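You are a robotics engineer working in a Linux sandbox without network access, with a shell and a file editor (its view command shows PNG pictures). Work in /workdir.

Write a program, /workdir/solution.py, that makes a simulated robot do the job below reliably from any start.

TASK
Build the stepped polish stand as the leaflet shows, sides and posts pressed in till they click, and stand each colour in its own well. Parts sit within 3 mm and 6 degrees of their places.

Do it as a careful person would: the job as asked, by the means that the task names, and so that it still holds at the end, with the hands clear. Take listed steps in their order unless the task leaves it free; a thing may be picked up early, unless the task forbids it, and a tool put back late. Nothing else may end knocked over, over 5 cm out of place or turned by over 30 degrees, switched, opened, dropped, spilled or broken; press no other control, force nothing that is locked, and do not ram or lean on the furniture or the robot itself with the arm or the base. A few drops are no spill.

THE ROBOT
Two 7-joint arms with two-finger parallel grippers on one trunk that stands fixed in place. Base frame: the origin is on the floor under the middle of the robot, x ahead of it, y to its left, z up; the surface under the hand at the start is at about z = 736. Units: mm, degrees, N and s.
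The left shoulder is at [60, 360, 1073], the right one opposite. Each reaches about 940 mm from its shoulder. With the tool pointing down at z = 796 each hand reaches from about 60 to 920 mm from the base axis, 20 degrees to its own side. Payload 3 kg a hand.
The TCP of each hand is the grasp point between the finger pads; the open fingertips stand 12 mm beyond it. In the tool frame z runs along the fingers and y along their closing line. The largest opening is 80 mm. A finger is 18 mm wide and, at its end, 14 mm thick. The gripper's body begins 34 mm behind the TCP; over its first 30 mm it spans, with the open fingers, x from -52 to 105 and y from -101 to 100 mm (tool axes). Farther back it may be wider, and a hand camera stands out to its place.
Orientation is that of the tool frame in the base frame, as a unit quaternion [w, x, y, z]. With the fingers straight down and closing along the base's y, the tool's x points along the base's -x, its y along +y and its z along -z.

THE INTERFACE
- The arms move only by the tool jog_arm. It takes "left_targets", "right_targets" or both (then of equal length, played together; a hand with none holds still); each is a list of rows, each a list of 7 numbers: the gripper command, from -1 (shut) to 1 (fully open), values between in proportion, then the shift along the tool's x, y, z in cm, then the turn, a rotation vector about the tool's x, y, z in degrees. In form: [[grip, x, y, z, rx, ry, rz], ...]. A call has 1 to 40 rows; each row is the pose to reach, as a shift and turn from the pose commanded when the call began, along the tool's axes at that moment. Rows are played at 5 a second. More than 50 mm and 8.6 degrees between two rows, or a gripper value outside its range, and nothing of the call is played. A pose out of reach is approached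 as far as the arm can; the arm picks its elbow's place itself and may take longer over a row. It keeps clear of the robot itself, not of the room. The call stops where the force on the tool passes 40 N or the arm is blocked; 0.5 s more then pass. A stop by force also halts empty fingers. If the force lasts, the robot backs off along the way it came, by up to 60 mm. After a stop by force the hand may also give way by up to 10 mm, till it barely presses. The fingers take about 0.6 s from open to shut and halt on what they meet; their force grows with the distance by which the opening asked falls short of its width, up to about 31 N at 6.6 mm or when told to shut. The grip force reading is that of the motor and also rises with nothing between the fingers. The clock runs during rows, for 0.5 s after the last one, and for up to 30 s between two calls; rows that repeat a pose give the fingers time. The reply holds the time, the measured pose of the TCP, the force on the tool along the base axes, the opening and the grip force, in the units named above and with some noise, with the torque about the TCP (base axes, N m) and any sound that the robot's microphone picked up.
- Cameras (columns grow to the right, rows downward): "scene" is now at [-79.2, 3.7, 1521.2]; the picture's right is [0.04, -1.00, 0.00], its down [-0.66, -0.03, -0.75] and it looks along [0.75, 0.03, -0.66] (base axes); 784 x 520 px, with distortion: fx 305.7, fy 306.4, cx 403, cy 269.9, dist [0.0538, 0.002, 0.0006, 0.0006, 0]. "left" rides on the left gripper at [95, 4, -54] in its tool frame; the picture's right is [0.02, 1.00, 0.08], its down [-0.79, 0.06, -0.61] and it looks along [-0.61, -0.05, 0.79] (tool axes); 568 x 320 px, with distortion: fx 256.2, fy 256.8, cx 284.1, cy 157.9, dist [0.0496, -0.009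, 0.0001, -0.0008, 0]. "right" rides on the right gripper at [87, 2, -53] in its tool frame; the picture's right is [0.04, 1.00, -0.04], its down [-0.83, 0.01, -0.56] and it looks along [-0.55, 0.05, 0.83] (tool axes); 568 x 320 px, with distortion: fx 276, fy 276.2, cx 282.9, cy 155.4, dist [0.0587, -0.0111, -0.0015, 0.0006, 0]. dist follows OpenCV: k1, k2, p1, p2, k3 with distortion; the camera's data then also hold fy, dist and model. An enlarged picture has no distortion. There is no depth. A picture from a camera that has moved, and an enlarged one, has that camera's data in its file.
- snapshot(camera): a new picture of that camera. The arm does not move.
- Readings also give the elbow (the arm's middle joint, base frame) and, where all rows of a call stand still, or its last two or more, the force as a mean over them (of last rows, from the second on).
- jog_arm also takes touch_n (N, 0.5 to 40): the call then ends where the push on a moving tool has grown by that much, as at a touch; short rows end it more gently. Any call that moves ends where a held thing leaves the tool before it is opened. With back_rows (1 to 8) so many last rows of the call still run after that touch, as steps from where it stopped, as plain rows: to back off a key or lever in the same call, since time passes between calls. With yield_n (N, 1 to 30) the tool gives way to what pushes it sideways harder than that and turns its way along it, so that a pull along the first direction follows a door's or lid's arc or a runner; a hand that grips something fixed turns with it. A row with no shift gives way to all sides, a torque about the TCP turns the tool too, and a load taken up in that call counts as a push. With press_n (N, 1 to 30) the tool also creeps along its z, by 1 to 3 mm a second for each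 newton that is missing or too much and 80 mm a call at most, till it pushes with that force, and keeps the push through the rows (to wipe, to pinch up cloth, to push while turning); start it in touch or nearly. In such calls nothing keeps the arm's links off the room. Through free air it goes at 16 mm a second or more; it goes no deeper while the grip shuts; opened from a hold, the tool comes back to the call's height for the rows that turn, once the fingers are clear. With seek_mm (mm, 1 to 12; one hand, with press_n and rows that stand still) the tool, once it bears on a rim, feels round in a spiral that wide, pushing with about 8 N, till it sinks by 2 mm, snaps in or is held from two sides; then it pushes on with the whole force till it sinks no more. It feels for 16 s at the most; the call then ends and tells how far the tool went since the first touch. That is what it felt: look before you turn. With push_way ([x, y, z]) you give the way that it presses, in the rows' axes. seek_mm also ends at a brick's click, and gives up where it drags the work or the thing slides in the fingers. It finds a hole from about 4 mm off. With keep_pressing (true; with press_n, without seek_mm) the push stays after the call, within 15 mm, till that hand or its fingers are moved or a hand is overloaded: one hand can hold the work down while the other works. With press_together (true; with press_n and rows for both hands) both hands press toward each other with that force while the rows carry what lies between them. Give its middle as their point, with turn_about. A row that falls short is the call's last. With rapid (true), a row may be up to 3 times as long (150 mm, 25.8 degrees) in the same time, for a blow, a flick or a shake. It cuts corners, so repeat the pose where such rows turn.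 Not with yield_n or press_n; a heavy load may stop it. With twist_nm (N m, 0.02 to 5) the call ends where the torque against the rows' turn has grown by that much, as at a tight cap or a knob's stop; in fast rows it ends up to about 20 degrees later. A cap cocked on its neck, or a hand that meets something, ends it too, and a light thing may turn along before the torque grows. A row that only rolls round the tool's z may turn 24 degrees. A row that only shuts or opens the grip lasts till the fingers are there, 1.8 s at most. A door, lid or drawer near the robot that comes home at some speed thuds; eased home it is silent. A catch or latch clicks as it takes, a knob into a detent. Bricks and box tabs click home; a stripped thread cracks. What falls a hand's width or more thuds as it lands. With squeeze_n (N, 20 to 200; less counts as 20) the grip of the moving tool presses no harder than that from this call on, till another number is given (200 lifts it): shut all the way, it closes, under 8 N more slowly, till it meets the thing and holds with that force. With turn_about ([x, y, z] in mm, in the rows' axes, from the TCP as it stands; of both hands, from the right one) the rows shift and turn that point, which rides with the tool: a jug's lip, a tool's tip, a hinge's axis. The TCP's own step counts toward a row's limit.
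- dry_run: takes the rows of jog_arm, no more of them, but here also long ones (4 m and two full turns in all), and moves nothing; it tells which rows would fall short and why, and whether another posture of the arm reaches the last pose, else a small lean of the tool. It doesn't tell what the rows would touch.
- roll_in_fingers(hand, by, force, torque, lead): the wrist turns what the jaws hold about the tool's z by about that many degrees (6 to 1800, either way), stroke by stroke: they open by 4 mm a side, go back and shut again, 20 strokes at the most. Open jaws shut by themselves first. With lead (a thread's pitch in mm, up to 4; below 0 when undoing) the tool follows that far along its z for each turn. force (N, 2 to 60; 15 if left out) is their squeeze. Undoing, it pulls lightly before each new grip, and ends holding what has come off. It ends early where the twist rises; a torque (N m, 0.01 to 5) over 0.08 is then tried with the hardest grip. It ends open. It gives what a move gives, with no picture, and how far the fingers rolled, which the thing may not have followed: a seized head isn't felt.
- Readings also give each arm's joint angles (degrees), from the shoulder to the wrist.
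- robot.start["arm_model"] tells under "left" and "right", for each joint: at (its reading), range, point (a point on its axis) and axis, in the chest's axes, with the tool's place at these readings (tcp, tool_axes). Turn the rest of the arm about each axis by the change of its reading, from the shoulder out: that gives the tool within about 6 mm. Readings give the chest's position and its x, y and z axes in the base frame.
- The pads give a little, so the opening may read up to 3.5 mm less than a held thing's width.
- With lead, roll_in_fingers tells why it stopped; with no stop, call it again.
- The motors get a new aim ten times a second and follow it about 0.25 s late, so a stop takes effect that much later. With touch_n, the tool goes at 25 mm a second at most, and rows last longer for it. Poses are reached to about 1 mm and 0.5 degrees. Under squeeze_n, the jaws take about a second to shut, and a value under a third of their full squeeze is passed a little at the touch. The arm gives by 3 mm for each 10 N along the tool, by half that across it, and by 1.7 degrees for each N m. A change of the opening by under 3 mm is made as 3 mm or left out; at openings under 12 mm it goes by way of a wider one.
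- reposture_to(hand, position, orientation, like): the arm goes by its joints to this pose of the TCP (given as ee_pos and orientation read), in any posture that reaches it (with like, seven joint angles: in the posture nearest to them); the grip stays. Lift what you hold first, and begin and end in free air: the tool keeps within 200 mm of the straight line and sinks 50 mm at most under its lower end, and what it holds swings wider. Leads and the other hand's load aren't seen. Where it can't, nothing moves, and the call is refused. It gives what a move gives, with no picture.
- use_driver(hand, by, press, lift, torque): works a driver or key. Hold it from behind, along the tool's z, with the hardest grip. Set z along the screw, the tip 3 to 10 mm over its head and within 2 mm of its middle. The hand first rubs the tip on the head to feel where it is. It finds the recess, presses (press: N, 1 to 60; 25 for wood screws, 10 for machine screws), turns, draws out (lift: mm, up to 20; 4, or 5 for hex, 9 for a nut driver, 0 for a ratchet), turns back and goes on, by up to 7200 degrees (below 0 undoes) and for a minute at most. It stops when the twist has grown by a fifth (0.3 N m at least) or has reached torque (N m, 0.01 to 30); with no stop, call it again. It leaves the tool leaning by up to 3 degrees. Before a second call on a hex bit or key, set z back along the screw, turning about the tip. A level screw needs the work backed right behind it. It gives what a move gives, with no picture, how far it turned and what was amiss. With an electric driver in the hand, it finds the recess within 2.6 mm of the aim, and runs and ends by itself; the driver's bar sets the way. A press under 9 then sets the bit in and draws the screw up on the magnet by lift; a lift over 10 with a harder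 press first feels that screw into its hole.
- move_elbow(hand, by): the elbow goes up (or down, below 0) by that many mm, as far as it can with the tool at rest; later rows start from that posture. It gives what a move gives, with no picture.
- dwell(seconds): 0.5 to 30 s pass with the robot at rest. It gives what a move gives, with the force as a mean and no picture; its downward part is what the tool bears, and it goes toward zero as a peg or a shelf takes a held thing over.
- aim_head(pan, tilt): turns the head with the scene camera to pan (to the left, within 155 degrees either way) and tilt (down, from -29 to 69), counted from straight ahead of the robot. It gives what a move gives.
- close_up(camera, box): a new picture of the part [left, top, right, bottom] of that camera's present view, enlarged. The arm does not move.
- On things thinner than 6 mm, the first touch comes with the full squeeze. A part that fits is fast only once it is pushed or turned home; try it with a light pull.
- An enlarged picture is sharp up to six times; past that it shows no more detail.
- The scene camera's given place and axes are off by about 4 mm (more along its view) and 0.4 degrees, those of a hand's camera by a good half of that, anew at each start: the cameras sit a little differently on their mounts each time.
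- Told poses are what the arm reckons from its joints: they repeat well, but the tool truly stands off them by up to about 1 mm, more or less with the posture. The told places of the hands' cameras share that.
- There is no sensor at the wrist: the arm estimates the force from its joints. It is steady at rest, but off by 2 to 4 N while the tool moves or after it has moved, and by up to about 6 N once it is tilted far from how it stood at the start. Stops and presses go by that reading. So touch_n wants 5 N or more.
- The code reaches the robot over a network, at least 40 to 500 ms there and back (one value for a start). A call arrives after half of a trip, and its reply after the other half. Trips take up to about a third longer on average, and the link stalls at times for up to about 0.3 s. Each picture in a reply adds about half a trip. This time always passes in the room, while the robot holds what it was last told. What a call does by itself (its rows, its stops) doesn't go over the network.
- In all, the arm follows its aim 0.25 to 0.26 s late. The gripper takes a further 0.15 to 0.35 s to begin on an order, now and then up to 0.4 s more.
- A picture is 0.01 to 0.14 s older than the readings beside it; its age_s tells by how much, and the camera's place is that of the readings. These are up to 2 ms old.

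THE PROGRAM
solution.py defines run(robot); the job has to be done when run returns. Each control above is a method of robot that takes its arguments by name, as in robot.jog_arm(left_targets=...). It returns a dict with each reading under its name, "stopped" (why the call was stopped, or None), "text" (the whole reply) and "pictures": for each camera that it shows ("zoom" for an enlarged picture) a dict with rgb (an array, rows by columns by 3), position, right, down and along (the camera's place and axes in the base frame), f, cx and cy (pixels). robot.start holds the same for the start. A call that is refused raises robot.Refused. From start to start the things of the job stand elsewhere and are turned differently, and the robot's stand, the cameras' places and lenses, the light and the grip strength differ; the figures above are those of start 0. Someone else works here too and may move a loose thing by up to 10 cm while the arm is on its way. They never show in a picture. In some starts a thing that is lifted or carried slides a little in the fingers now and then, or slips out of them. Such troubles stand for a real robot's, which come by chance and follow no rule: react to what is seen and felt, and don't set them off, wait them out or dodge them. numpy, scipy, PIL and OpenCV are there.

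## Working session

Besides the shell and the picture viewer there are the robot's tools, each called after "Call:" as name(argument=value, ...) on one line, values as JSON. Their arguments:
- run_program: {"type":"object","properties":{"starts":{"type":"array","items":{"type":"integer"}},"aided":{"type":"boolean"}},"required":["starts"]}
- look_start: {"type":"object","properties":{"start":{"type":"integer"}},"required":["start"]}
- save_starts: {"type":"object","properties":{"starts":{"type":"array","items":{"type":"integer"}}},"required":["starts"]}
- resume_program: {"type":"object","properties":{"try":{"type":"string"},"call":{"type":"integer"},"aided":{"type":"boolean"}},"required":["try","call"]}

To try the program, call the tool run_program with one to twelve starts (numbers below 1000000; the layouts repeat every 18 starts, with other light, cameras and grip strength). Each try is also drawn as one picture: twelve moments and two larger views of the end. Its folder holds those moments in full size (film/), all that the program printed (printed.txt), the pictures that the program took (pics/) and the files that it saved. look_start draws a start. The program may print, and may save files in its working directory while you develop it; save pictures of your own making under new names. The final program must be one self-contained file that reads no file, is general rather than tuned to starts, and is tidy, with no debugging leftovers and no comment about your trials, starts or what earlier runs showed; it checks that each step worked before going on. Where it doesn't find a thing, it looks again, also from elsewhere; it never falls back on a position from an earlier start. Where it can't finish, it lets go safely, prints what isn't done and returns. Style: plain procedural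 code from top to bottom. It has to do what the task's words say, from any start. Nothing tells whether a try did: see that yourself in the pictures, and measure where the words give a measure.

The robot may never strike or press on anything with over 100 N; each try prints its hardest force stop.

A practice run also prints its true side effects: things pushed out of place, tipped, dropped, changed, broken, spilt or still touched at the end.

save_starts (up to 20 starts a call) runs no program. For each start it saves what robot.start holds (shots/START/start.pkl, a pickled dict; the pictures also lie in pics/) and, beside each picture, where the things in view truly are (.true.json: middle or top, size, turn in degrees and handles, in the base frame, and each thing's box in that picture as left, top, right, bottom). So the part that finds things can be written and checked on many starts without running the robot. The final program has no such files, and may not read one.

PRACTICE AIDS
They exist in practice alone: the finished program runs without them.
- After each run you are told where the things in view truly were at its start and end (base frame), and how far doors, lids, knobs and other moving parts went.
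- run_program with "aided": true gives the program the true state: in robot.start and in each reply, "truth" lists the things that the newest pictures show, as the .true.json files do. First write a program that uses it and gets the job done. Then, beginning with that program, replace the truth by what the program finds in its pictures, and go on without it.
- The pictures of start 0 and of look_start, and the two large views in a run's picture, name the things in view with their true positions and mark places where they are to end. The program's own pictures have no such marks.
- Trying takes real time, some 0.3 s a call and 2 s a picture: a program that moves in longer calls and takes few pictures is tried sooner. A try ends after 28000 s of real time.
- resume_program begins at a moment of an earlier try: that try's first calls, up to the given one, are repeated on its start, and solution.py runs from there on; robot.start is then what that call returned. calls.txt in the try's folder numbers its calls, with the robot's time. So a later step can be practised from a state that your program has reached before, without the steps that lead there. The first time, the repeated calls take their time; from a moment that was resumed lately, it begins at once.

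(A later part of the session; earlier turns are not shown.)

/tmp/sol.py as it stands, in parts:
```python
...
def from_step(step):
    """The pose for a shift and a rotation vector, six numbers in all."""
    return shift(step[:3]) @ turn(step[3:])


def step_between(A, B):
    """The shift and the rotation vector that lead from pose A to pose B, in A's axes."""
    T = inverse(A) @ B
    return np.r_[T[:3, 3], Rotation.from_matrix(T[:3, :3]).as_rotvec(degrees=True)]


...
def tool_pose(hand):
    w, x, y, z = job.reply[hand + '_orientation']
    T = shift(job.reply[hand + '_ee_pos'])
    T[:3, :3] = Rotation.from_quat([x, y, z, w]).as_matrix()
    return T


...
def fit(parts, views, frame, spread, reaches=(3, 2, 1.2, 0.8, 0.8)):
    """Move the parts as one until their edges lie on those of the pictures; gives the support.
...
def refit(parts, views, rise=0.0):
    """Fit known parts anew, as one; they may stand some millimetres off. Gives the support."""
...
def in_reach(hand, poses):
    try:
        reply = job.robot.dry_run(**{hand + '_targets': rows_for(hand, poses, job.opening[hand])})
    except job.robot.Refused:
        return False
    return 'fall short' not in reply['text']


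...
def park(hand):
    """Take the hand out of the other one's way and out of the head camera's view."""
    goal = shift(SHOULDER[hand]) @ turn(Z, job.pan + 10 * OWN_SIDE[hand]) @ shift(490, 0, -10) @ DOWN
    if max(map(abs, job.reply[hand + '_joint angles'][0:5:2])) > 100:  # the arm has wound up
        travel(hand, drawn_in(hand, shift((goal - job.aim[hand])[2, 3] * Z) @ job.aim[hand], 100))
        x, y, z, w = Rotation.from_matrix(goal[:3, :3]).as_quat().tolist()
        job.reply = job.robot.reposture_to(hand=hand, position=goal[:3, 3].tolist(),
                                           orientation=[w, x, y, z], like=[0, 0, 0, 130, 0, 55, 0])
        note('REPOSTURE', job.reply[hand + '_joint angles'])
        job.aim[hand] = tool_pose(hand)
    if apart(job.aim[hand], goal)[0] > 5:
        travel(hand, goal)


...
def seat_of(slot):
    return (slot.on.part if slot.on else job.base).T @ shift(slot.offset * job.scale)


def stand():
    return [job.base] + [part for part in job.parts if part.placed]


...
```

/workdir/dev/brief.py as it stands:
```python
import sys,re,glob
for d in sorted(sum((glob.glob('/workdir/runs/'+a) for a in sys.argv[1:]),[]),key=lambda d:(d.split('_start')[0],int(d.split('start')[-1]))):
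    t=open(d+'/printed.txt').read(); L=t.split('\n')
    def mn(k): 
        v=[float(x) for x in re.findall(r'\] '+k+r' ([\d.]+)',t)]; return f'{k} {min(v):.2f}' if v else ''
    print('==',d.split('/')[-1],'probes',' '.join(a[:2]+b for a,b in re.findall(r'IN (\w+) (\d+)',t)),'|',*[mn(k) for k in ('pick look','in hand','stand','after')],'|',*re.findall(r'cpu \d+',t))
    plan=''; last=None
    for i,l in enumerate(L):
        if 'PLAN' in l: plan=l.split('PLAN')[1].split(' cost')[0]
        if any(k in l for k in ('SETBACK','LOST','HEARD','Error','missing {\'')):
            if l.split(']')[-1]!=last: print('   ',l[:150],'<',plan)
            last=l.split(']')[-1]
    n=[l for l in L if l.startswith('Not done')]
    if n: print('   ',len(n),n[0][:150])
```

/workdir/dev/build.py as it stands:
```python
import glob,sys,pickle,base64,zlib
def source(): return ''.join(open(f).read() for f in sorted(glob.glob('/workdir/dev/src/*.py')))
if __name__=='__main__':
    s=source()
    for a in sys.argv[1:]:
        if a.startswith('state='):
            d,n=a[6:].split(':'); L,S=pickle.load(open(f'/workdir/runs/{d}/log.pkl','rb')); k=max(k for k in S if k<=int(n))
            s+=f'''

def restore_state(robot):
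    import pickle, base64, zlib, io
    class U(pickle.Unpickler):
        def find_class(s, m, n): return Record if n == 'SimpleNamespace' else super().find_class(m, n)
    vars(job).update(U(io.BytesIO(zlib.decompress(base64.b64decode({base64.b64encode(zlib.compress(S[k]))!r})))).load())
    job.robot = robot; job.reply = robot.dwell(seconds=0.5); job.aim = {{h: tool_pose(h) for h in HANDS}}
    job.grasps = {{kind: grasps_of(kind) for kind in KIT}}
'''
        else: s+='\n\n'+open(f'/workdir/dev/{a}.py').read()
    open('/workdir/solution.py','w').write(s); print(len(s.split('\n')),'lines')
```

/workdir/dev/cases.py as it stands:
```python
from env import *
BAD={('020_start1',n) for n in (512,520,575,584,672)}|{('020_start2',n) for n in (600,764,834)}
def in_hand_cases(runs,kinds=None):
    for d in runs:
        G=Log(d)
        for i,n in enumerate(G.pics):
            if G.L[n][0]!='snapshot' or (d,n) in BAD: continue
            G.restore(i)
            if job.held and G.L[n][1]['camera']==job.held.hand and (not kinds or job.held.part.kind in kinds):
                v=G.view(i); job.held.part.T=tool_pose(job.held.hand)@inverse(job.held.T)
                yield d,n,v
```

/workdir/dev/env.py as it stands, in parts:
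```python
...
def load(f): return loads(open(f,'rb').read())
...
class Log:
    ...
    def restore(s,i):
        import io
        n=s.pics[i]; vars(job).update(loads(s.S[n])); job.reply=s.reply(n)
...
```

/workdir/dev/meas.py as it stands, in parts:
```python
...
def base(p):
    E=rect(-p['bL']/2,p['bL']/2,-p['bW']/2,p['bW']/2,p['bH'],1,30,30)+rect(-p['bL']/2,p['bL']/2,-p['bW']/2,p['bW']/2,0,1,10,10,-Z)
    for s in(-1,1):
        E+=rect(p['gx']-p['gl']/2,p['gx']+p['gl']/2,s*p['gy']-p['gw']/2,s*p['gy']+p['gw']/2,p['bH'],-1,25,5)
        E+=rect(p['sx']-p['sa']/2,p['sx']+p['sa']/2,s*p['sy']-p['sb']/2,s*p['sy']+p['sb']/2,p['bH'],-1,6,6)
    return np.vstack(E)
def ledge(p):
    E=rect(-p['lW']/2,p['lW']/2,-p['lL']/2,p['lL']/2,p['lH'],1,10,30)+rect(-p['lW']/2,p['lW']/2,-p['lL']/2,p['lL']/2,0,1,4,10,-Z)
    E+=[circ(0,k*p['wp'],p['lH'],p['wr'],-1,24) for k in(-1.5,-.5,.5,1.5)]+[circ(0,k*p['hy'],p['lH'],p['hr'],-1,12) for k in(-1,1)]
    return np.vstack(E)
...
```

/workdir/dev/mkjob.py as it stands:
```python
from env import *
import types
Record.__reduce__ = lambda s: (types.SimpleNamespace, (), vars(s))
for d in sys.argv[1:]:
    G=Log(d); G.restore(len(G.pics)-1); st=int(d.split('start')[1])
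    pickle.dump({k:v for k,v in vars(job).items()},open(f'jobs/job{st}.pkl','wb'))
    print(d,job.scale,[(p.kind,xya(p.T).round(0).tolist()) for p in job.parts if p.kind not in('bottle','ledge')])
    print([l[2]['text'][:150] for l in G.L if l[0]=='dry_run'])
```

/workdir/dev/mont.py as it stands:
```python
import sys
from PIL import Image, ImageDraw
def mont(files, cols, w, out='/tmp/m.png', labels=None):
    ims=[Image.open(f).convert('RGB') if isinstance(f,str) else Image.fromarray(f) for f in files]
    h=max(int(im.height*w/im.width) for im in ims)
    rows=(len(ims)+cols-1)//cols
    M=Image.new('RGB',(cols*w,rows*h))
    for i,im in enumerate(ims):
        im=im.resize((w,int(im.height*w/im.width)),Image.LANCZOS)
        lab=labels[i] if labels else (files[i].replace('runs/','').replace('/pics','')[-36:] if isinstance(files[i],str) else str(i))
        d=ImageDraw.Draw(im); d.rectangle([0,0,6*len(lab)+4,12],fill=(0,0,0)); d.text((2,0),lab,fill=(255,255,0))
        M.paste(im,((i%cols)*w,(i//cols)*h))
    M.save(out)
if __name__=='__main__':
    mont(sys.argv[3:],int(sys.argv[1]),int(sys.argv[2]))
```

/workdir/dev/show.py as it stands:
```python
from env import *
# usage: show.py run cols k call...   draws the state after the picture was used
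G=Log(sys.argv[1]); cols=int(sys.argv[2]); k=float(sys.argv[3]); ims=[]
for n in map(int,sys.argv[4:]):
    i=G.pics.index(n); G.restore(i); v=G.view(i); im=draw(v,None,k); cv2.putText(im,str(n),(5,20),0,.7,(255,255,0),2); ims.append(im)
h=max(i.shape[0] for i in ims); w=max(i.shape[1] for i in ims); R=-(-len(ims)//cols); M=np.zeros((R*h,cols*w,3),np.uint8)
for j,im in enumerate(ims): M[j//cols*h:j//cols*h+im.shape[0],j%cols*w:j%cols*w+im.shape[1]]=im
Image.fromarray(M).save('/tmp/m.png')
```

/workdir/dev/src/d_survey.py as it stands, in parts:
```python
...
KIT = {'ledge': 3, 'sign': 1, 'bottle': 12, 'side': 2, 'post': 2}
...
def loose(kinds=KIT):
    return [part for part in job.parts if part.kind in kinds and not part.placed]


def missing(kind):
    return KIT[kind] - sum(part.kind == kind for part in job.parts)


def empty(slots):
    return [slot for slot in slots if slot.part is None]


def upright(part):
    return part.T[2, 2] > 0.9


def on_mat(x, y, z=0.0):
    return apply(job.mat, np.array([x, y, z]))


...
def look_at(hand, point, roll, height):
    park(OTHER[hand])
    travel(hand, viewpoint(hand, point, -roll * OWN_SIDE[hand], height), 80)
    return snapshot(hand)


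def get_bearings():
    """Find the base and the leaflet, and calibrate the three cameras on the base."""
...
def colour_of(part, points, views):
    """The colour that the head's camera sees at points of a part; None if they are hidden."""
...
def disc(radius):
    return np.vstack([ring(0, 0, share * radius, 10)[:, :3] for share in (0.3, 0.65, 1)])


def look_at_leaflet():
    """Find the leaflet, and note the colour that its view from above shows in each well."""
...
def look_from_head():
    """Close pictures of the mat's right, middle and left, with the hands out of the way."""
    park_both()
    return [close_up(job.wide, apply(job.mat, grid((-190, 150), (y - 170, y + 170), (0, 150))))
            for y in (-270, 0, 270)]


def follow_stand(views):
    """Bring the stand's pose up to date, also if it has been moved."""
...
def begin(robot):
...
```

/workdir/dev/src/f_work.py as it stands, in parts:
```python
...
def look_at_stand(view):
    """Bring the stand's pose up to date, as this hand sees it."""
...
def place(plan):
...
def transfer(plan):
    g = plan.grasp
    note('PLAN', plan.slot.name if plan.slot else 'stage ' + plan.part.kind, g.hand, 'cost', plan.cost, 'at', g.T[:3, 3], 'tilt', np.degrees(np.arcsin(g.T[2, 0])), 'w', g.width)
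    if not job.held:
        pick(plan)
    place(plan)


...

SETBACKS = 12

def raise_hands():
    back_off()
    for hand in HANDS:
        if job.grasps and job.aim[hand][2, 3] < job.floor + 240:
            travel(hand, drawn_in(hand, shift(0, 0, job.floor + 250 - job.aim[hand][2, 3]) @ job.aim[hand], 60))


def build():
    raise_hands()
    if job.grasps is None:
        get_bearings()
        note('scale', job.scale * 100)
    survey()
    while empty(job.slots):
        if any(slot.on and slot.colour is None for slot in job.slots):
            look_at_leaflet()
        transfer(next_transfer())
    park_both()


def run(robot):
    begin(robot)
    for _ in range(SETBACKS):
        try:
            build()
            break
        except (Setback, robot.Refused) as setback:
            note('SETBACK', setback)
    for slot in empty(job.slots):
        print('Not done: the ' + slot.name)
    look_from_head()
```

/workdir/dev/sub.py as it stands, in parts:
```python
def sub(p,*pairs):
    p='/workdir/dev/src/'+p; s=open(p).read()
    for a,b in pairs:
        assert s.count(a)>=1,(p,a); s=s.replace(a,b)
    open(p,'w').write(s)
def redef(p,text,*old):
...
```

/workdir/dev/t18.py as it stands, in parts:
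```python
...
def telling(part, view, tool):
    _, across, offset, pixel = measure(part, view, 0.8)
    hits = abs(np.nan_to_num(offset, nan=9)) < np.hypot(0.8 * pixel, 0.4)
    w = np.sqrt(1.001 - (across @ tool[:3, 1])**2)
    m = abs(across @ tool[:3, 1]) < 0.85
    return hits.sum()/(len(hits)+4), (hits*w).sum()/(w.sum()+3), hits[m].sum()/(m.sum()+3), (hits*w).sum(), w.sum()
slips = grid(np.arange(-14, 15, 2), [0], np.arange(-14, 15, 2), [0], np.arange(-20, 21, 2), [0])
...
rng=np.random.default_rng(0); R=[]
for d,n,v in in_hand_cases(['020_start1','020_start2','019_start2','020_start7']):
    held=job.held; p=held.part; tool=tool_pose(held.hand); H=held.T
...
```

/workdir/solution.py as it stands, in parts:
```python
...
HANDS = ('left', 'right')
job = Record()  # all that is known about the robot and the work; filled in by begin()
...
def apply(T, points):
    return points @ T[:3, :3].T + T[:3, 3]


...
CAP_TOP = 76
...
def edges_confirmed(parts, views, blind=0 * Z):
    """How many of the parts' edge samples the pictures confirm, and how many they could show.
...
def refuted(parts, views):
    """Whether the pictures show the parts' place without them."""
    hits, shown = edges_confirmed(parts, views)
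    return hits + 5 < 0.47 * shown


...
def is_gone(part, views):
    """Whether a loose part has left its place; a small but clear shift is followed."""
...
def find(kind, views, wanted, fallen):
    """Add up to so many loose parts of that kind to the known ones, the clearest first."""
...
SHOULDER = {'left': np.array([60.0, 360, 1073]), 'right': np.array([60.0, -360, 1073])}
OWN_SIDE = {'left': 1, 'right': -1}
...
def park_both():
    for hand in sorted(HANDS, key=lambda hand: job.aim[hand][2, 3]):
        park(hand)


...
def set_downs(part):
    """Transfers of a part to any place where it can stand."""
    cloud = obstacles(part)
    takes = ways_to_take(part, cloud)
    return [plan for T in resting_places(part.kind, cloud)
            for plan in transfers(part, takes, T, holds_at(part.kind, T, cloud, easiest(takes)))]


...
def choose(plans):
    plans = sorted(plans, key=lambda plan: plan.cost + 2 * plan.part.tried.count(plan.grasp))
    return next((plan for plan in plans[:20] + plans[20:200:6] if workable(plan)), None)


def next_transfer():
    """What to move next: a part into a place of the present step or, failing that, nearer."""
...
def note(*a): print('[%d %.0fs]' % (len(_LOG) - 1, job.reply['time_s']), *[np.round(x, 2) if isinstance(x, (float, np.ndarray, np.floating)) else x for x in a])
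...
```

```bash
cd /workdir/dev
python3 - <<'E'
from sub import *
redef('d_survey.py','''
def check_stand(views):
    """Count a place as empty again if neither the head nor a hand sees its part in it."""
    doubted = [slot for slot in job.slots if slot.part and refuted([slot.part], views)]
    if doubted and not job.held:
        hand = min(HANDS, key=lambda hand: np.linalg.norm(job.base.T[:3, 3] - SHOULDER[hand]))
        view = look_at(hand, job.base.T[:3, 3] + 70 * Z, -45, 210)
        look_at_stand(view)
        for slot in doubted:
            note('doubted', slot.name, edges_confirmed([slot.part], views), edges_confirmed([slot.part], [view]))
            if refuted([slot.part], [view]):
                job.parts.remove(slot.part)
                slot.part = None


def survey():
    """Bring all that is known of the table up to date, and look for what is missing."""
    held = job.held and job.held.part
    views = look_from_head()
    follow_stand(views)
    check_stand(views)
    job.parts = [part for part in job.parts
                 if part not in loose() or part is held or not is_gone(part, views)]
    for x, y, roll, fallen in ((0, 270, 30, False), (-60, 130, 90, True), (40, 330, -60, True)):
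        if not any(map(missing, KIT)):
            break
        views += [look_at(hand, on_mat(x, y * OWN_SIDE[hand]), roll, 260) for hand in HANDS
                  if not held or hand != job.held.hand]
        for lying, kind in itertools.product({False, fallen}, KIT):
            if missing(kind):
                find(kind, views, missing(kind), lying)
        note('missing', {kind: missing(kind) for kind in KIT if missing(kind)})
    for bottle in loose(['bottle']):
        if bottle.colour is None and upright(bottle):
            top = apply(bottle.T, (disc(6) + CAP_TOP * Z) * job.scale)
            bottle.colour = colour_of(bottle, top, views)
    job.floor = job.mat[2, 3] - 3
''')
redef('f_work.py','''
def build():
    """Take stock and go on from there, until a last look shows every part in its place."""
    raise_hands()
    if job.grasps is None:
        get_bearings()
        note('scale', job.scale * 100)
    survey()
    while empty(job.slots):
        if any(slot.on and slot.colour is None for slot in job.slots):
            look_at_leaflet()
        transfer(next_transfer())
        if not empty(job.slots):
            survey()
    park_both()


def give_up():
    """Set down what is held and take the hands away, as far as that can be done."""
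    def set_down():
        plan = job.held and choose(set_downs(job.held.part))
        if plan:
            transfer(plan)

    for action in (raise_hands, set_down, raise_hands, park_both):
        try:
            action()
        except (Setback, job.robot.Refused) as setback:
            print('While letting go:', setback)


def run(robot):
    begin(robot)
    setbacks = []  # how many places were empty at each
    while True:
        try:
            build()
            return
        except (Setback, robot.Refused) as setback:
            note('SETBACK', setback)
            setbacks.append(len(empty(job.slots)))
            if setbacks.count(setbacks[-1]) >= SETBACKS:
                print('Stopped:', setback)
                break
    give_up()
    for slot in empty(job.slots):
        print('Not done: the ' + slot.name)
''')
sub('f_work.py',("SETBACKS = 12","SETBACKS = 7  # without any progress"))
E
cat > lint.py <<'E'
import ast,builtins,symtable
s=open('/workdir/solution.py').read(); top=symtable.symtable(s,'s','exec'); known={x.get_name() for x in top.get_symbols() if x.is_assigned() or x.is_imported() or x.is_namespace()}|set(dir(builtins)); used=set()
def walk(t):
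    for x in t.get_symbols():
        if x.is_global() and x.is_referenced():
            used.add(x.get_name())
            if x.get_name() not in known: print('UNDEFINED',x.get_name(),'in',t.get_name())
    for c in t.get_children(): walk(c)
walk(top); print('unused',known-used-set(dir(builtins))-{'run'})
E
python3 build.py debug && python3 lint.py
```

```text
1663 lines
unused set()
```

Call:
run_program(starts=[78,28], aided=true)

```text
start 78: the program ran to its end; ended at 495 s after 270 calls; force stops 0; side effects: none; picture: runs/022_start78/film.png
truly, at the start (base frame, mm): header sign middle [885.0, 84.0, 766.0], turned 77.0 degrees; bottle ledge middle [665.0, 148.0, 747.0], turned -110.0 degrees; black tester bottle middle [576.0, -265.0, 777.0], turned 151.0 degrees; beige tester bottle middle [678.0, -353.0, 777.0], turned -138.0 degrees; pink tester bottle middle [602.0, -400.0, 777.0], turned 62.0 degrees; red tester bottle middle [538.0, -335.0, 777.0], turned -151.0 degrees; bottle ledge middle [751.0, 122.0, 747.0], turned 78.0 degrees; white tester bottle middle [625.0, -267.0, 777.0], turned -83.0 degrees; orange tester bottle middle [663.0, -401.0, 777.0], turned -93.0 degrees; blue tester bottle middle [610.0, -361.0, 777.0], turned -139.0 degrees; teal tester bottle middle [560.0, -384.0, 777.0], turned 59.0 degrees; bottle ledge middle [809.0, 79.0, 747.0], turned 72.0 degrees; green tester bottle middle [585.0, -484.0, 777.0], turned 141.0 degrees; purple tester bottle middle [518.0, -484.0, 777.0], turned 164.0 degrees; brown tester bottle middle [693.0, -307.0, 777.0], turned -48.0 degrees; yellow tester bottle middle [655.0, -482.0, 777.0], turned 91.0 degrees
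truly, at the end (base frame, mm): header sign middle [805.0, -162.0, 935.0], turned 77.0 degrees; bottle ledge middle [677.0, -137.0, 780.0], turned -103.0 degrees; black tester bottle middle [574.0, -265.0, 777.0], turned 151.0 degrees; beige tester bottle middle [677.0, -353.0, 777.0], turned -137.0 degrees; pink tester bottle middle [600.0, -401.0, 777.0], turned 63.0 degrees; red tester bottle middle [537.0, -335.0, 777.0], turned -151.0 degrees; bottle ledge middle [721.0, -146.0, 808.0], turned 78.0 degrees; white tester bottle middle [623.0, -267.0, 777.0], turned -83.0 degrees; orange tester bottle middle [662.0, -400.0, 777.0], turned -93.0 degrees; blue tester bottle middle [609.0, -361.0, 777.0], turned -139.0 degrees; teal tester bottle middle [559.0, -384.0, 777.0], turned 59.0 degrees; bottle ledge middle [805.0, 80.0, 747.0], turned 72.0 degrees; green tester bottle middle [585.0, -484.0, 777.0], turned 142.0 degrees; purple tester bottle middle [517.0, -484.0, 777.0], turned 164.0 degrees; brown tester bottle middle [691.0, -307.0, 777.0], turned -47.0 degrees; yellow tester bottle middle [654.0, -482.0, 777.0], turned 92.0 degrees

start 28: the program ran to its end; ended at 1128 s after 554 calls; force stops 0; side effects: none; picture: runs/022_start28/film.png
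truly, at the start (base frame, mm): header sign middle [782.0, 460.0, 775.0], turned 103.0 degrees; bottle ledge middle [547.0, 429.0, 755.0], turned 96.0 degrees; blue tester bottle middle [760.0, -47.0, 785.0], turned -80.0 degrees; beige tester bottle middle [763.0, -164.0, 785.0], turned -88.0 degrees; pink tester bottle middle [676.0, -195.0, 785.0], turned 111.0 degrees; red tester bottle middle [646.0, -77.0, 785.0], turned 75.0 degrees; bottle ledge middle [630.0, 443.0, 755.0], turned 106.0 degrees; black tester bottle middle [774.0, -100.0, 785.0], turned 87.0 degrees; white tester bottle middle [643.0, 6.0, 785.0], turned -115.0 degrees; orange tester bottle middle [725.0, -145.0, 785.0], turned -97.0 degrees; teal tester bottle middle [677.0, -132.0, 785.0], turned -148.0 degrees; bottle ledge middle [702.0, 458.0, 755.0], turned 110.0 degrees; yellow tester bottle middle [813.0, -152.0, 785.0], turned 31.0 degrees; purple tester bottle middle [710.0, -63.0, 785.0], turned 115.0 degrees; brown tester bottle middle [782.0, 26.0, 785.0], turned -19.0 degrees; green tester bottle middle [723.0, 19.0, 785.0], turned -173.0 degrees
truly, at the end (base frame, mm): header sign middle [824.0, 192.0, 948.0], turned 103.0 degrees; bottle ledge middle [785.0, 185.0, 848.0], turned 103.0 degrees; blue tester bottle middle [679.0, 226.0, 823.0], turned -51.0 degrees; beige tester bottle middle [688.0, 185.0, 823.0], turned -122.0 degrees; pink tester bottle middle [698.0, 145.0, 823.0], turned 64.0 degrees; red tester bottle middle [707.0, 105.0, 823.0], turned 58.0 degrees; bottle ledge middle [693.0, 165.0, 789.0], turned 103.0 degrees; black tester bottle middle [725.0, 235.0, 853.0], turned 145.0 degrees; white tester bottle middle [735.0, 194.0, 853.0], turned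 3.0 degrees; orange tester bottle middle [744.0, 154.0, 853.0], turned 171.0 degrees; teal tester bottle middle [754.0, 114.0, 853.0], turned -76.0 degrees; bottle ledge middle [739.0, 174.0, 818.0], turned 103.0 degrees; yellow tester bottle middle [771.0, 247.0, 883.0], turned 148.0 degrees; purple tester bottle middle [780.0, 206.0, 883.0], turned 142.0 degrees; brown tester bottle middle [790.0, 166.0, 883.0], turned -21.0 degrees; green tester bottle middle [800.0, 125.0, 883.0], turned 124.0 degrees
```

```bash
cd /workdir/dev; python3 brief.py '022*'; grep -h "PLAN\|gap\|doubted\|weak\|REPOS" ../runs/022_start78/printed.txt | cut -c1-150 | head -24;  grep -h "doubted\|weak\|REPOS" ../runs/022_start28/printed.txt; python3 - <<'E'
from env import *
import collections,re
for d in ('022_start78','022_start28'):
    G=Log(d); c=collections.Counter()
    for name,kw,r in G.L:
        if name=='dry_run':
            m=re.search(r'\(row \d+: ([^;(]*)',r['text']); c[m and m.group(1)]+=1
    print(d,dict(c))
E
```

```text
== 022_start28 probes si0 si0 po0 po0 si0 le0 le0 le0 bo0 bo0 bo0 bo0 bo0 bo0 bo0 bo0 bo0 bo0 bo0 bo0 | pick look 0.76 in hand 0.46 stand 0.71 after 0.75 | cpu 134
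    [114 286s] SETBACK the post has slipped in the fingers <  stage post right
    [184 430s] SETBACK the post does not stand as expected <  right post left
== 022_start78 probes si0 si0 po0 po3 si0 le0 le0 | pick look 0.72 in hand 0.32 stand 0.80 after 0.74 | cpu 87
    [232 427s] SETBACK no way was found to fetch the top ledge <  middle ledge left
    13 Not done: the top ledge
[26 89s] PLAN stage sign right cost 11.44 at [  0.   -95.41  48.19] tilt 45.0 w 4.82
[34 104s] gap 4.4 4.82 slack [ 0.45  0.   -0.43  0.   -0.03  0.  ] [10.9, 3.1, 1.7]
[43 122s] PLAN left side right cost 2.81 at [ 0.    0.   50.11] tilt 10.0 w 8.67
[48 138s] gap 8.1 8.67 slack [ 0.19  0.   -0.02  0.   -0.06 -0.  ] [2.6, 0.0, 1.1]
[65 166s] PLAN stage side right cost 1.7 at [45.3   0.   76.14] tilt -0.0 w 45.3
[70 179s] gap 45.5 45.3 slack [ 0.23 -0.    0.4   0.    0.11 -0.  ] [3.0, 0.6, 1.7]
[81 198s] PLAN right side right cost 0.72 at [ 0.   0.  45.3] tilt 10.0 w 8.67
[86 208s] gap 8.6 8.67 slack [-0.23 -0.   -0.17  0.   -0.14  0.  ] [1.3, 0.8, -0.1]
[101 230s] PLAN left post right cost 0.77 at [  0.     0.   152.27] tilt -20.0 w 15.42
[109 245s] gap 15.3 15.42 slack [ 0.08  0.   -0.29  0.   -0.17  0.  ] [-0.3, 0.1, 1.6]
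[126 271s] PLAN right post right cost 0.5 at [  0.     0.   152.27] tilt -5.0 w 15.42
[134 284s] gap 15.6 15.42 slack [ 0.54 -0.   -0.78 -0.   -0.19  0.  ] [-0.6, 0.1, 1.2]
[169 326s] PLAN sign right cost 1.55 at [ 0.    0.   44.33] tilt 30.0 w 4.82
[177 340s] gap 4.7 4.82 slack [ 0.13 -0.   -0.97  0.   -0.1   0.  ] [0.2, -1.1, 1.1]
[191 362s] PLAN bottom ledge right cost 2.4 at [ 0.    0.   14.88] tilt -10.0 w 42.4
[199 378s] gap 42.1 42.4 slack [ 0.01 -0.   -0.45 -0.   -0.08  0.  ] [2.3, 0.6, 0.8]
[211 399s] PLAN middle ledge left cost 4.14 at [-2.74  0.   18.91] tilt -20.0 w 16.63
[219 410s] gap 16.4 16.63 slack [-0.2  -0.   -0.49 -0.   -0.03 -0.  ] [-1.5, -0.6, 0.2]
[239 438s] doubted sign (np.float64(17.00849787606184), np.float64(100.04998750624608)) (np.float64(73.03649087955965), np.float64(146.0729817591193))
[245 449s] doubted sign (np.float64(20.00999750124922), np.float64(100.04998750624608)) (np.float64(75.03749062968457), np.float64(146.0729817591193))
[251 459s] doubted sign (np.float64(16.007998000999375), np.float64(100.04998750624608)) (np.float64(73.03649087955965), np.float64(146.0729817591193)
[257 469s] doubted sign (np.float64(12.005998500749532), np.float64(99.04948763118362)) (np.float64(77.03849037980949), np.float64(146.0729817591193))
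[263 479s] doubted sign (np.float64(16.007998000999375), np.float64(100.04998750624608)) (np.float64(76.03799050474703), np.float64(146.0729817591193)
[269 489s] doubted sign (np.float64(16.007998000999375), np.float64(100.04998750624608)) (np.float64(77.03849037980949), np.float64(143.0714821339319)
[344 737s] REPOSTURE [-9.2, -9.5, -12.0, 130.4, -2.2, 58.8, 1.6]
[553 1123s] doubted sign (np.float64(20.00999750124922), np.float64(90.04498875562149)) (np.float64(76.03799050474703), np.float64(146.0729817591193))
022_start78 {None: 9}
022_start28 {None: 28}
```

```bash
cd /workdir/dev && for d in 022_start78 022_start28 020_start1 020_start2; do awk '/PLAN/{p=$4" "$5} /after/ && p ~ /sign|post/ {print p, $0}' ../runs/$d/printed.txt | cut -c1-120; done; grep "in hand" ../runs/022_start*/printed.txt | awk '{print}' | sed 's#../runs/022_##; s#/printed.txt:# #' | awk '$6<0.6' | cut -c1-200; grep -h "^\[\(114\|12.\|184\) .*\(in hand\|pick\)" ../runs/022_start28/printed.txt; python3 - <<'E'
from env import *
G=Log('022_start28'); print([n for n in G.pics if 105<n<130 or n>545])
E
python3 show.py 022_start28 2 1.3 114 184 550 553
```

```text
left post [125 271s] after 0.76 [-0.06  0.08  0.05  0.03  0.05 -0.01]
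right post [168 326s] after 0.84 [-0.16  0.34  0.19 -0.25  0.09 -0.02]
sign right [190 362s] after 0.74 [ 0.22 -0.    0.03  0.02  0.05 -0.  ]
left post [152 359s] after 0.9 [ 0.33 -0.05  0.17 -0.02  0.25 -0.01]
right post [208 476s] after 0.84 [ 0.17 -0.1   0.1  -0.06 -0.17  0.  ]
sign left [227 514s] after 0.83 [-0.03 -0.16  0.23 -0.11 -0.01  0.15]
left post [378 650s] after 0.68 [-0.16 -0.07  0.02  0.2  -0.1  -0.01]
right post [399 689s] after 0.83 [-0.01  0.26  0.17 -0.21  0.02 -0.  ]
sign right [421 727s] after 0.83 [0.16 0.04 0.21 0.37 0.04 0.01]
right post [219 337s] after 0.9 [ 0.28 -0.06  0.02 -0.04  0.22  0.01]
left post [241 377s] after 0.69 [-0.11 -0.    0.01  0.   -0.08  0.02]
sign left [261 416s] after 0.78 [-0.11 -0.75  0.36  0.09  0.07  0.03]
start28 [114 286s] in hand 0.47 [0.67 0.65 0.67] slip [11.66 -0.2  12.09  0.05 -1.35 -0.04] foot [ -0.4   -0.38 -16.24]
start28 [141 342s] in hand 0.55 [0.52] slip [ 0.17  0.12 -0.03 -0.06  0.13  0.01] foot [-0.53  0.28 -0.  ]
start28 [165 389s] in hand 0.46 [0.64 0.6  0.66] slip [13.47 -0.07 11.99  0.02 -4.58 -0.02] foot [  9.89  -0.13 -17.34]
start28 [311 671s] in hand 0.57 [0.58 0.63 0.66 0.49 0.52 0.53] slip [ 0.32  0.17  0.12 -0.04 -0.05  0.02] foot [-0.17  0.22 -0.26]
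start28 [334 713s] in hand 0.58 [0.81 0.76 0.62 0.63 0.48 0.55] slip [-1.73 -0.13  0.53  0.04  1.01 -0.03] foot [ 0.44 -0.19  0.72]
start78 [37 114s] in hand 0.56 [] slip [-0.15 -0.   -0.11 -0.01 -0.09  0.01] foot [ 0.02 -0.25 -0.18]
start78 [137 291s] in hand 0.52 [] slip [ 0.28 -0.02 -0.03  0.    0.22  0.  ] foot [ 0.02 -0.88 -0.  ]
start78 [180 350s] in hand 0.32 [] slip [-0.01 -0.02  0.01 -0.01 -0.03  0.01] foot [-0.01 -0.02 -0.01]
[114 286s] in hand 0.47 [0.67 0.65 0.67] slip [11.66 -0.2  12.09  0.05 -1.35 -0.04] foot [ -0.4   -0.38 -16.24]
[122 304s] in hand 0.67 [0.66 0.67 0.65] slip [-0.13  0.26 -0.04 -0.09 -0.06  0.06] foot [0.27 0.59 0.09]
[184 430s] pick look 0.87 [-6.17 -1.03  0.03  0.    0.   -0.31]
[108, 114, 117, 118, 119, 122, 547, 549, 550, 551, 553]
```

View /tmp/m.png

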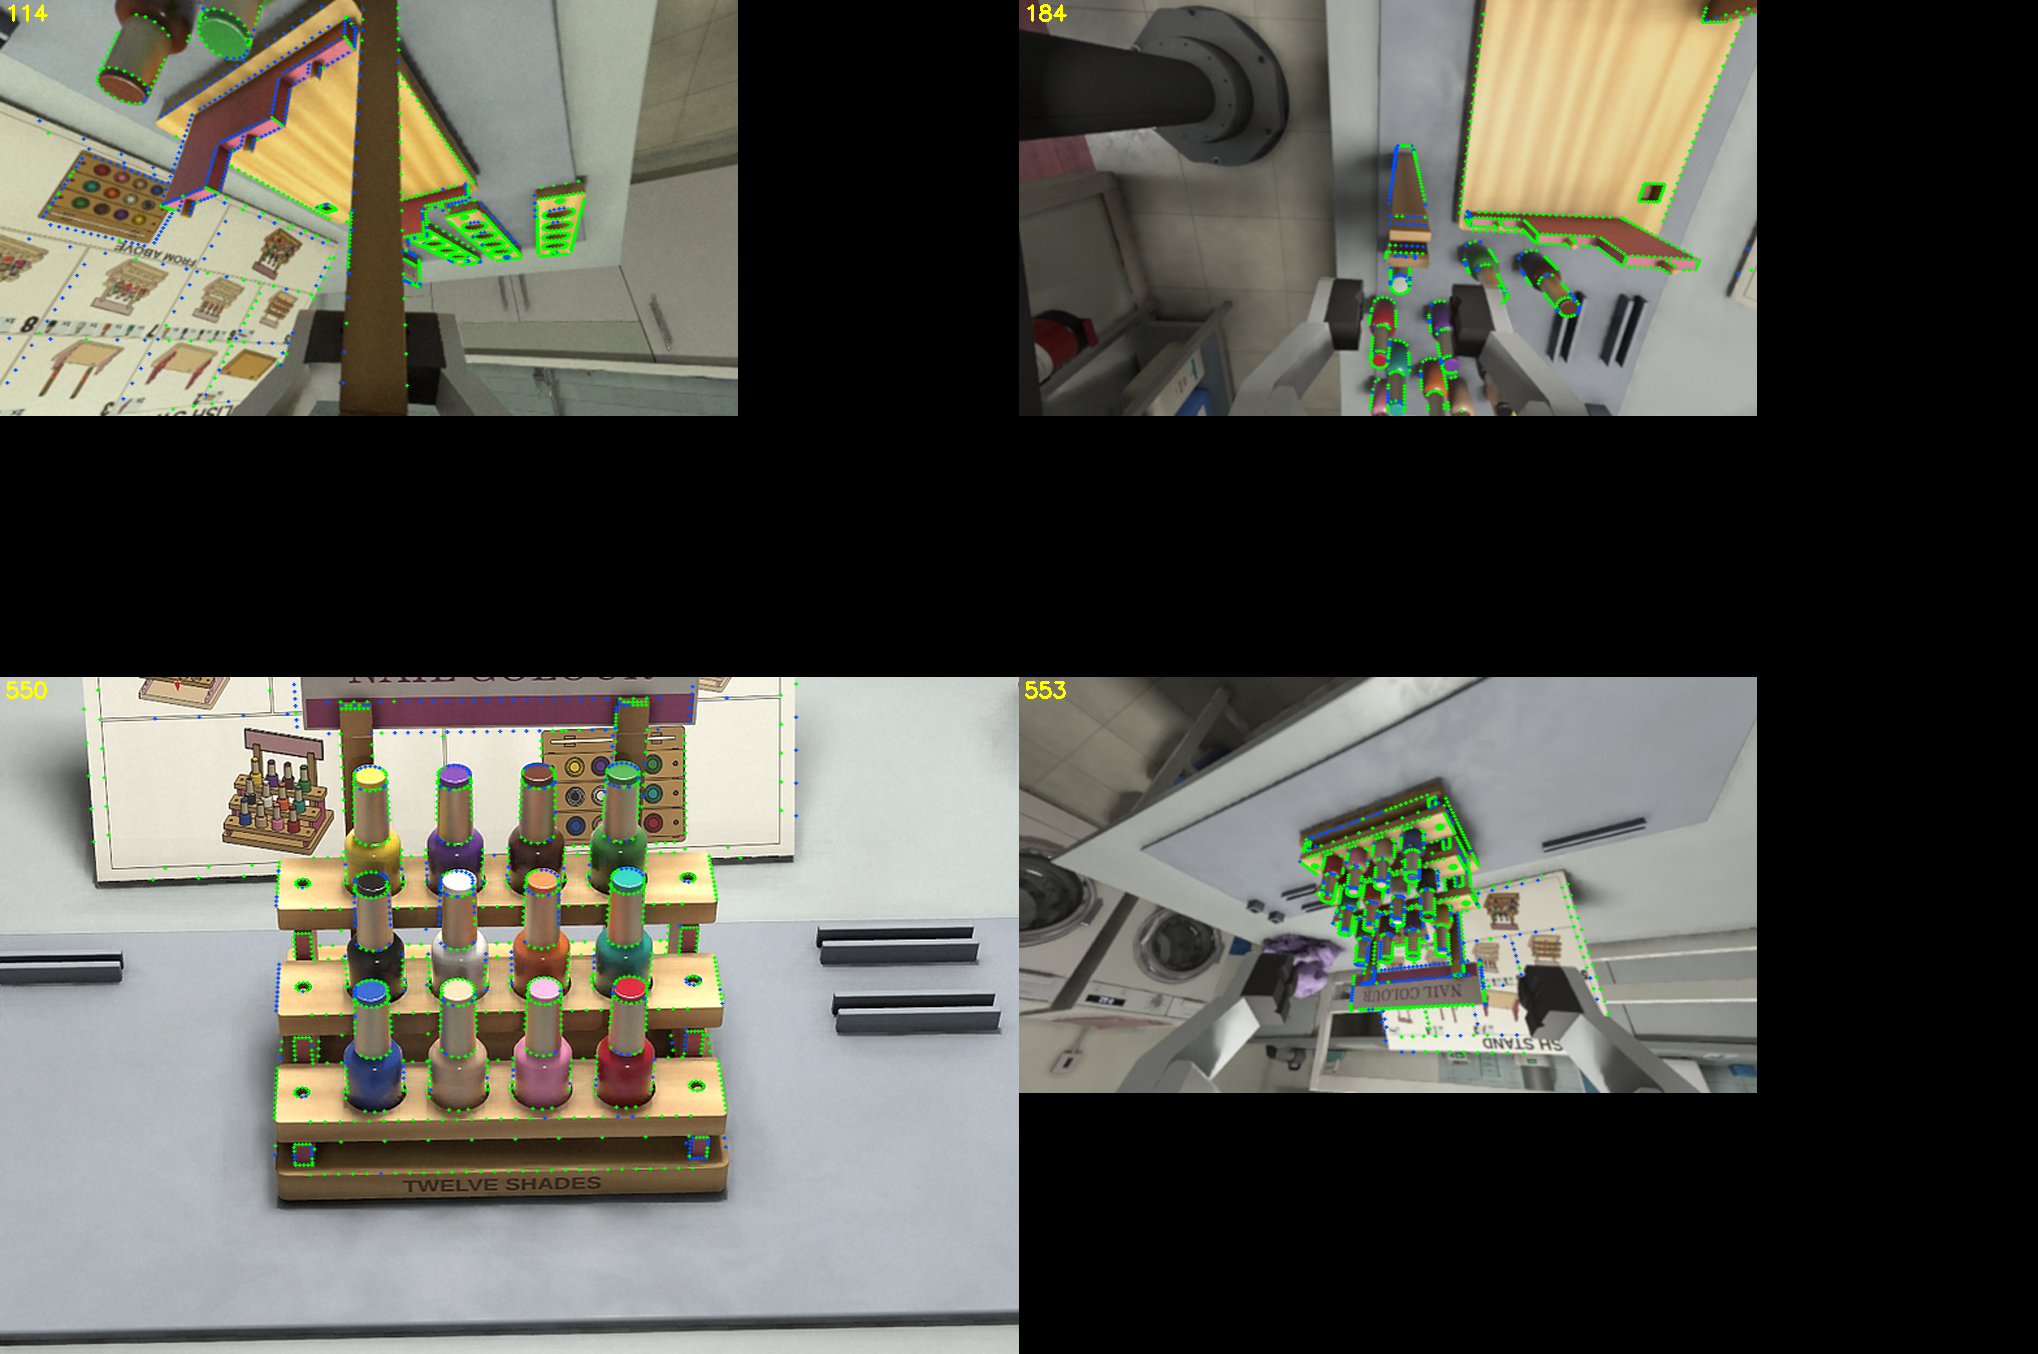

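```bash
cd /workdir/dev
python3 - <<'E'
from env import *
for d,n in (('022_start28',550),('022_start78',236),('020_start2',859),('020_start1',None)):
    G=Log(d); i=G.pics.index(n) if n else len(G.pics)-2; G.restore(i); v=G.view(i); sl=job.slots[4]; sg=sl.part
    rest=[p for p in stand() if p is not sg]; print(d,G.pics[i],refit(rest,[v]),end=' '); sg.T=seat=seat_of(sl)
    print(fit([sg],[v],seat,(0.01,3,2,.3,.01,.01),(4,3,2,1.2,.8)),step_between(seat,sg.T),end=' posts ')
    for s in job.slots[2:4]:
        s.part.T=seat=seat_of(s); fit([s.part],[v],seat,(.01,.3,1,.5,.01,.01)); print(step_between(seat,s.part.T)[[1,2,3]],end='')
    print()
# absolute z lag
for d in ('022_start28','022_start78'):
    G=Log(d); aim={}; out=[]
    job.reply=G.start; aim={h:tool_pose(h) for h in HANDS}
    for n,(name,kw,r) in enumerate(G.L):
        if name=='reposture_to': job.reply=r; aim[kw['hand']]=tool_pose(kw['hand'])
        if name!='jog_arm': continue
        h=next(k for k in kw if 'targets' in k)[:-8]; rows=np.array(kw[h+'_targets']); A=aim[h]; aim[h]=A@from_step(rows[-1,1:]*(10,10,10,1,1,1)); job.reply=r
        dz=aim[h][2,3]-A[2,3]
        if abs(dz+5.5)<.01: out.append((prev,tool_pose(h)[2,3]-aim[h][2,3]))
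        prev=tool_pose(h)[2,3]-aim[h][2,3]
    print(np.array(out).round(1).tolist())
E
sed -i "s/\['020_start1','020_start2','019_start2','020_start7'\]/['020_start1','020_start2','019_start2','020_start7','022_start28','022_start78']/; s/(hits\*w).sum(), w.sum()/hits[m].sum(), m.sum()/" t18.py; sed -i "s/^BAD=/BAD={('022_start28',122),('022_start28',173)}|/" cases.py; python3 t18.py; python3 - <<'E'
import pickle,numpy as np
R=pickle.load(open('/tmp/t18.pkl','rb'))
for kind in ('side','post','sign','ledge','bottle'):
    print(kind,'none',' '.join('%d/%d'%tuple(C[0][8:10]) for d,n,kd,t,k,C in R if kd==kind and k==0))
    print(kind,'slip',np.percentile([C[0][8]/max(C[0][9],1) for d,n,kd,t,k,C in R if kd==kind and C[0][0]>2.5],[25,50,75,90]).round(2))
E
```

```text
022_start28 550 0.8094581280172143 0.9375292758348226 [ 0.   -2.94  2.15 -0.05 -0.    0.  ] posts [0.01 1.31 0.  ][-0.01  0.37  0.08]
022_start78 236 0.9236269083986121 0.8676725594807907 [ 0.    2.93  2.27  0.07 -0.   -0.  ] posts [-0.03  0.47 -0.02][-0.02  0.69 -0.01]
020_start2 859 0.813455747727274 0.904134341282332 [ 0.   -1.65  1.77  0.01 -0.   -0.  ] posts [ 0.03  0.04 -0.09][-0.01 -0.21 -0.02]
020_start1 934 0.7995384462203701 0.8403502474035206 [ 0.    0.21  1.77 -0.06 -0.   -0.  ] posts [-0.01  0.84 -0.01][-0.02  1.05  0.02]
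[[0.3, -0.2], [0.1, -0.4], [0.6, 0.3], [0.5, 0.6], [0.2, 0.1], [-0.1, 0.5], [0.9, 1.0], [0.5, 0.5], [0.6, -0.1], [-0.2, 0.5], [0.4, -0.4], [-0.5, -0.3], [-1.3, -0.5], [-1.1, -1.9], [0.6, 0.3], [-1.5, -0.9], [-0.6, -0.6], [0.5, -0.3], [0.2, 0.0], [-0.0, -0.8]]
[[0.2, -0.1], [0.4, 0.0], [-0.1, 0.3], [0.2, 3.5], [-0.0, 3.7], [-0.1, 4.2], [0.7, 0.3], [0.4, 0.3], [0.3, 1.0], [-0.5, 0.1]]
side none 114/116 10/10 10/10 10/10 103/110 10/10 103/105 12/15 110/113 10/15 108/111 12/15 97/99 10/10 9/10 123/131 15/15 107/108 24/24 116/138 10/15 23/23 99/99 23/24
side slip [0.21 0.34 0.48 0.52]
post none 2/7 4/4 5/7 29/40 5/7 30/40 0/0 4/7 0/0 21/27 6/7 0/0
post slip [0.   0.15 0.38 0.73]
sign none 0/0 0/0 8/9 7/8 3/3 3/3 0/0
sign slip [0.   0.   0.12 0.5 ]
ledge none 88/90 132/134 136/138 55/55 146/147 54/54 54/55 147/147 54/54 62/65 146/150 48/48 54/54 129/131
ledge slip [0.29 0.34 0.37 0.49]
bottle none 13/13 20/22 15/18 16/18 15/15 16/16 11/12 25/31 30/30 29/30 30/30 28/30 28/30 29/30 26/32 24/32 21/21 30/32 30/31 29/30 21/22 22/22 23/29 24/26 23/25 23/25 17/20 26/31 18/31 18/31 30/31 28/31 26/31 28/31 21/30 28/29 22/30 24/30 29/31 29/31
bottle slip [0.35 0.46 0.59 0.71]
```

```bash
cd /workdir/dev && wc -l src/*.py
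```

```text
  277 src/a_shapes.py
  459 src/b_vision.py
  243 src/c_motion.py
  195 src/d_survey.py
  228 src/e_plan.py
  233 src/f_work.py
 1635 total
```

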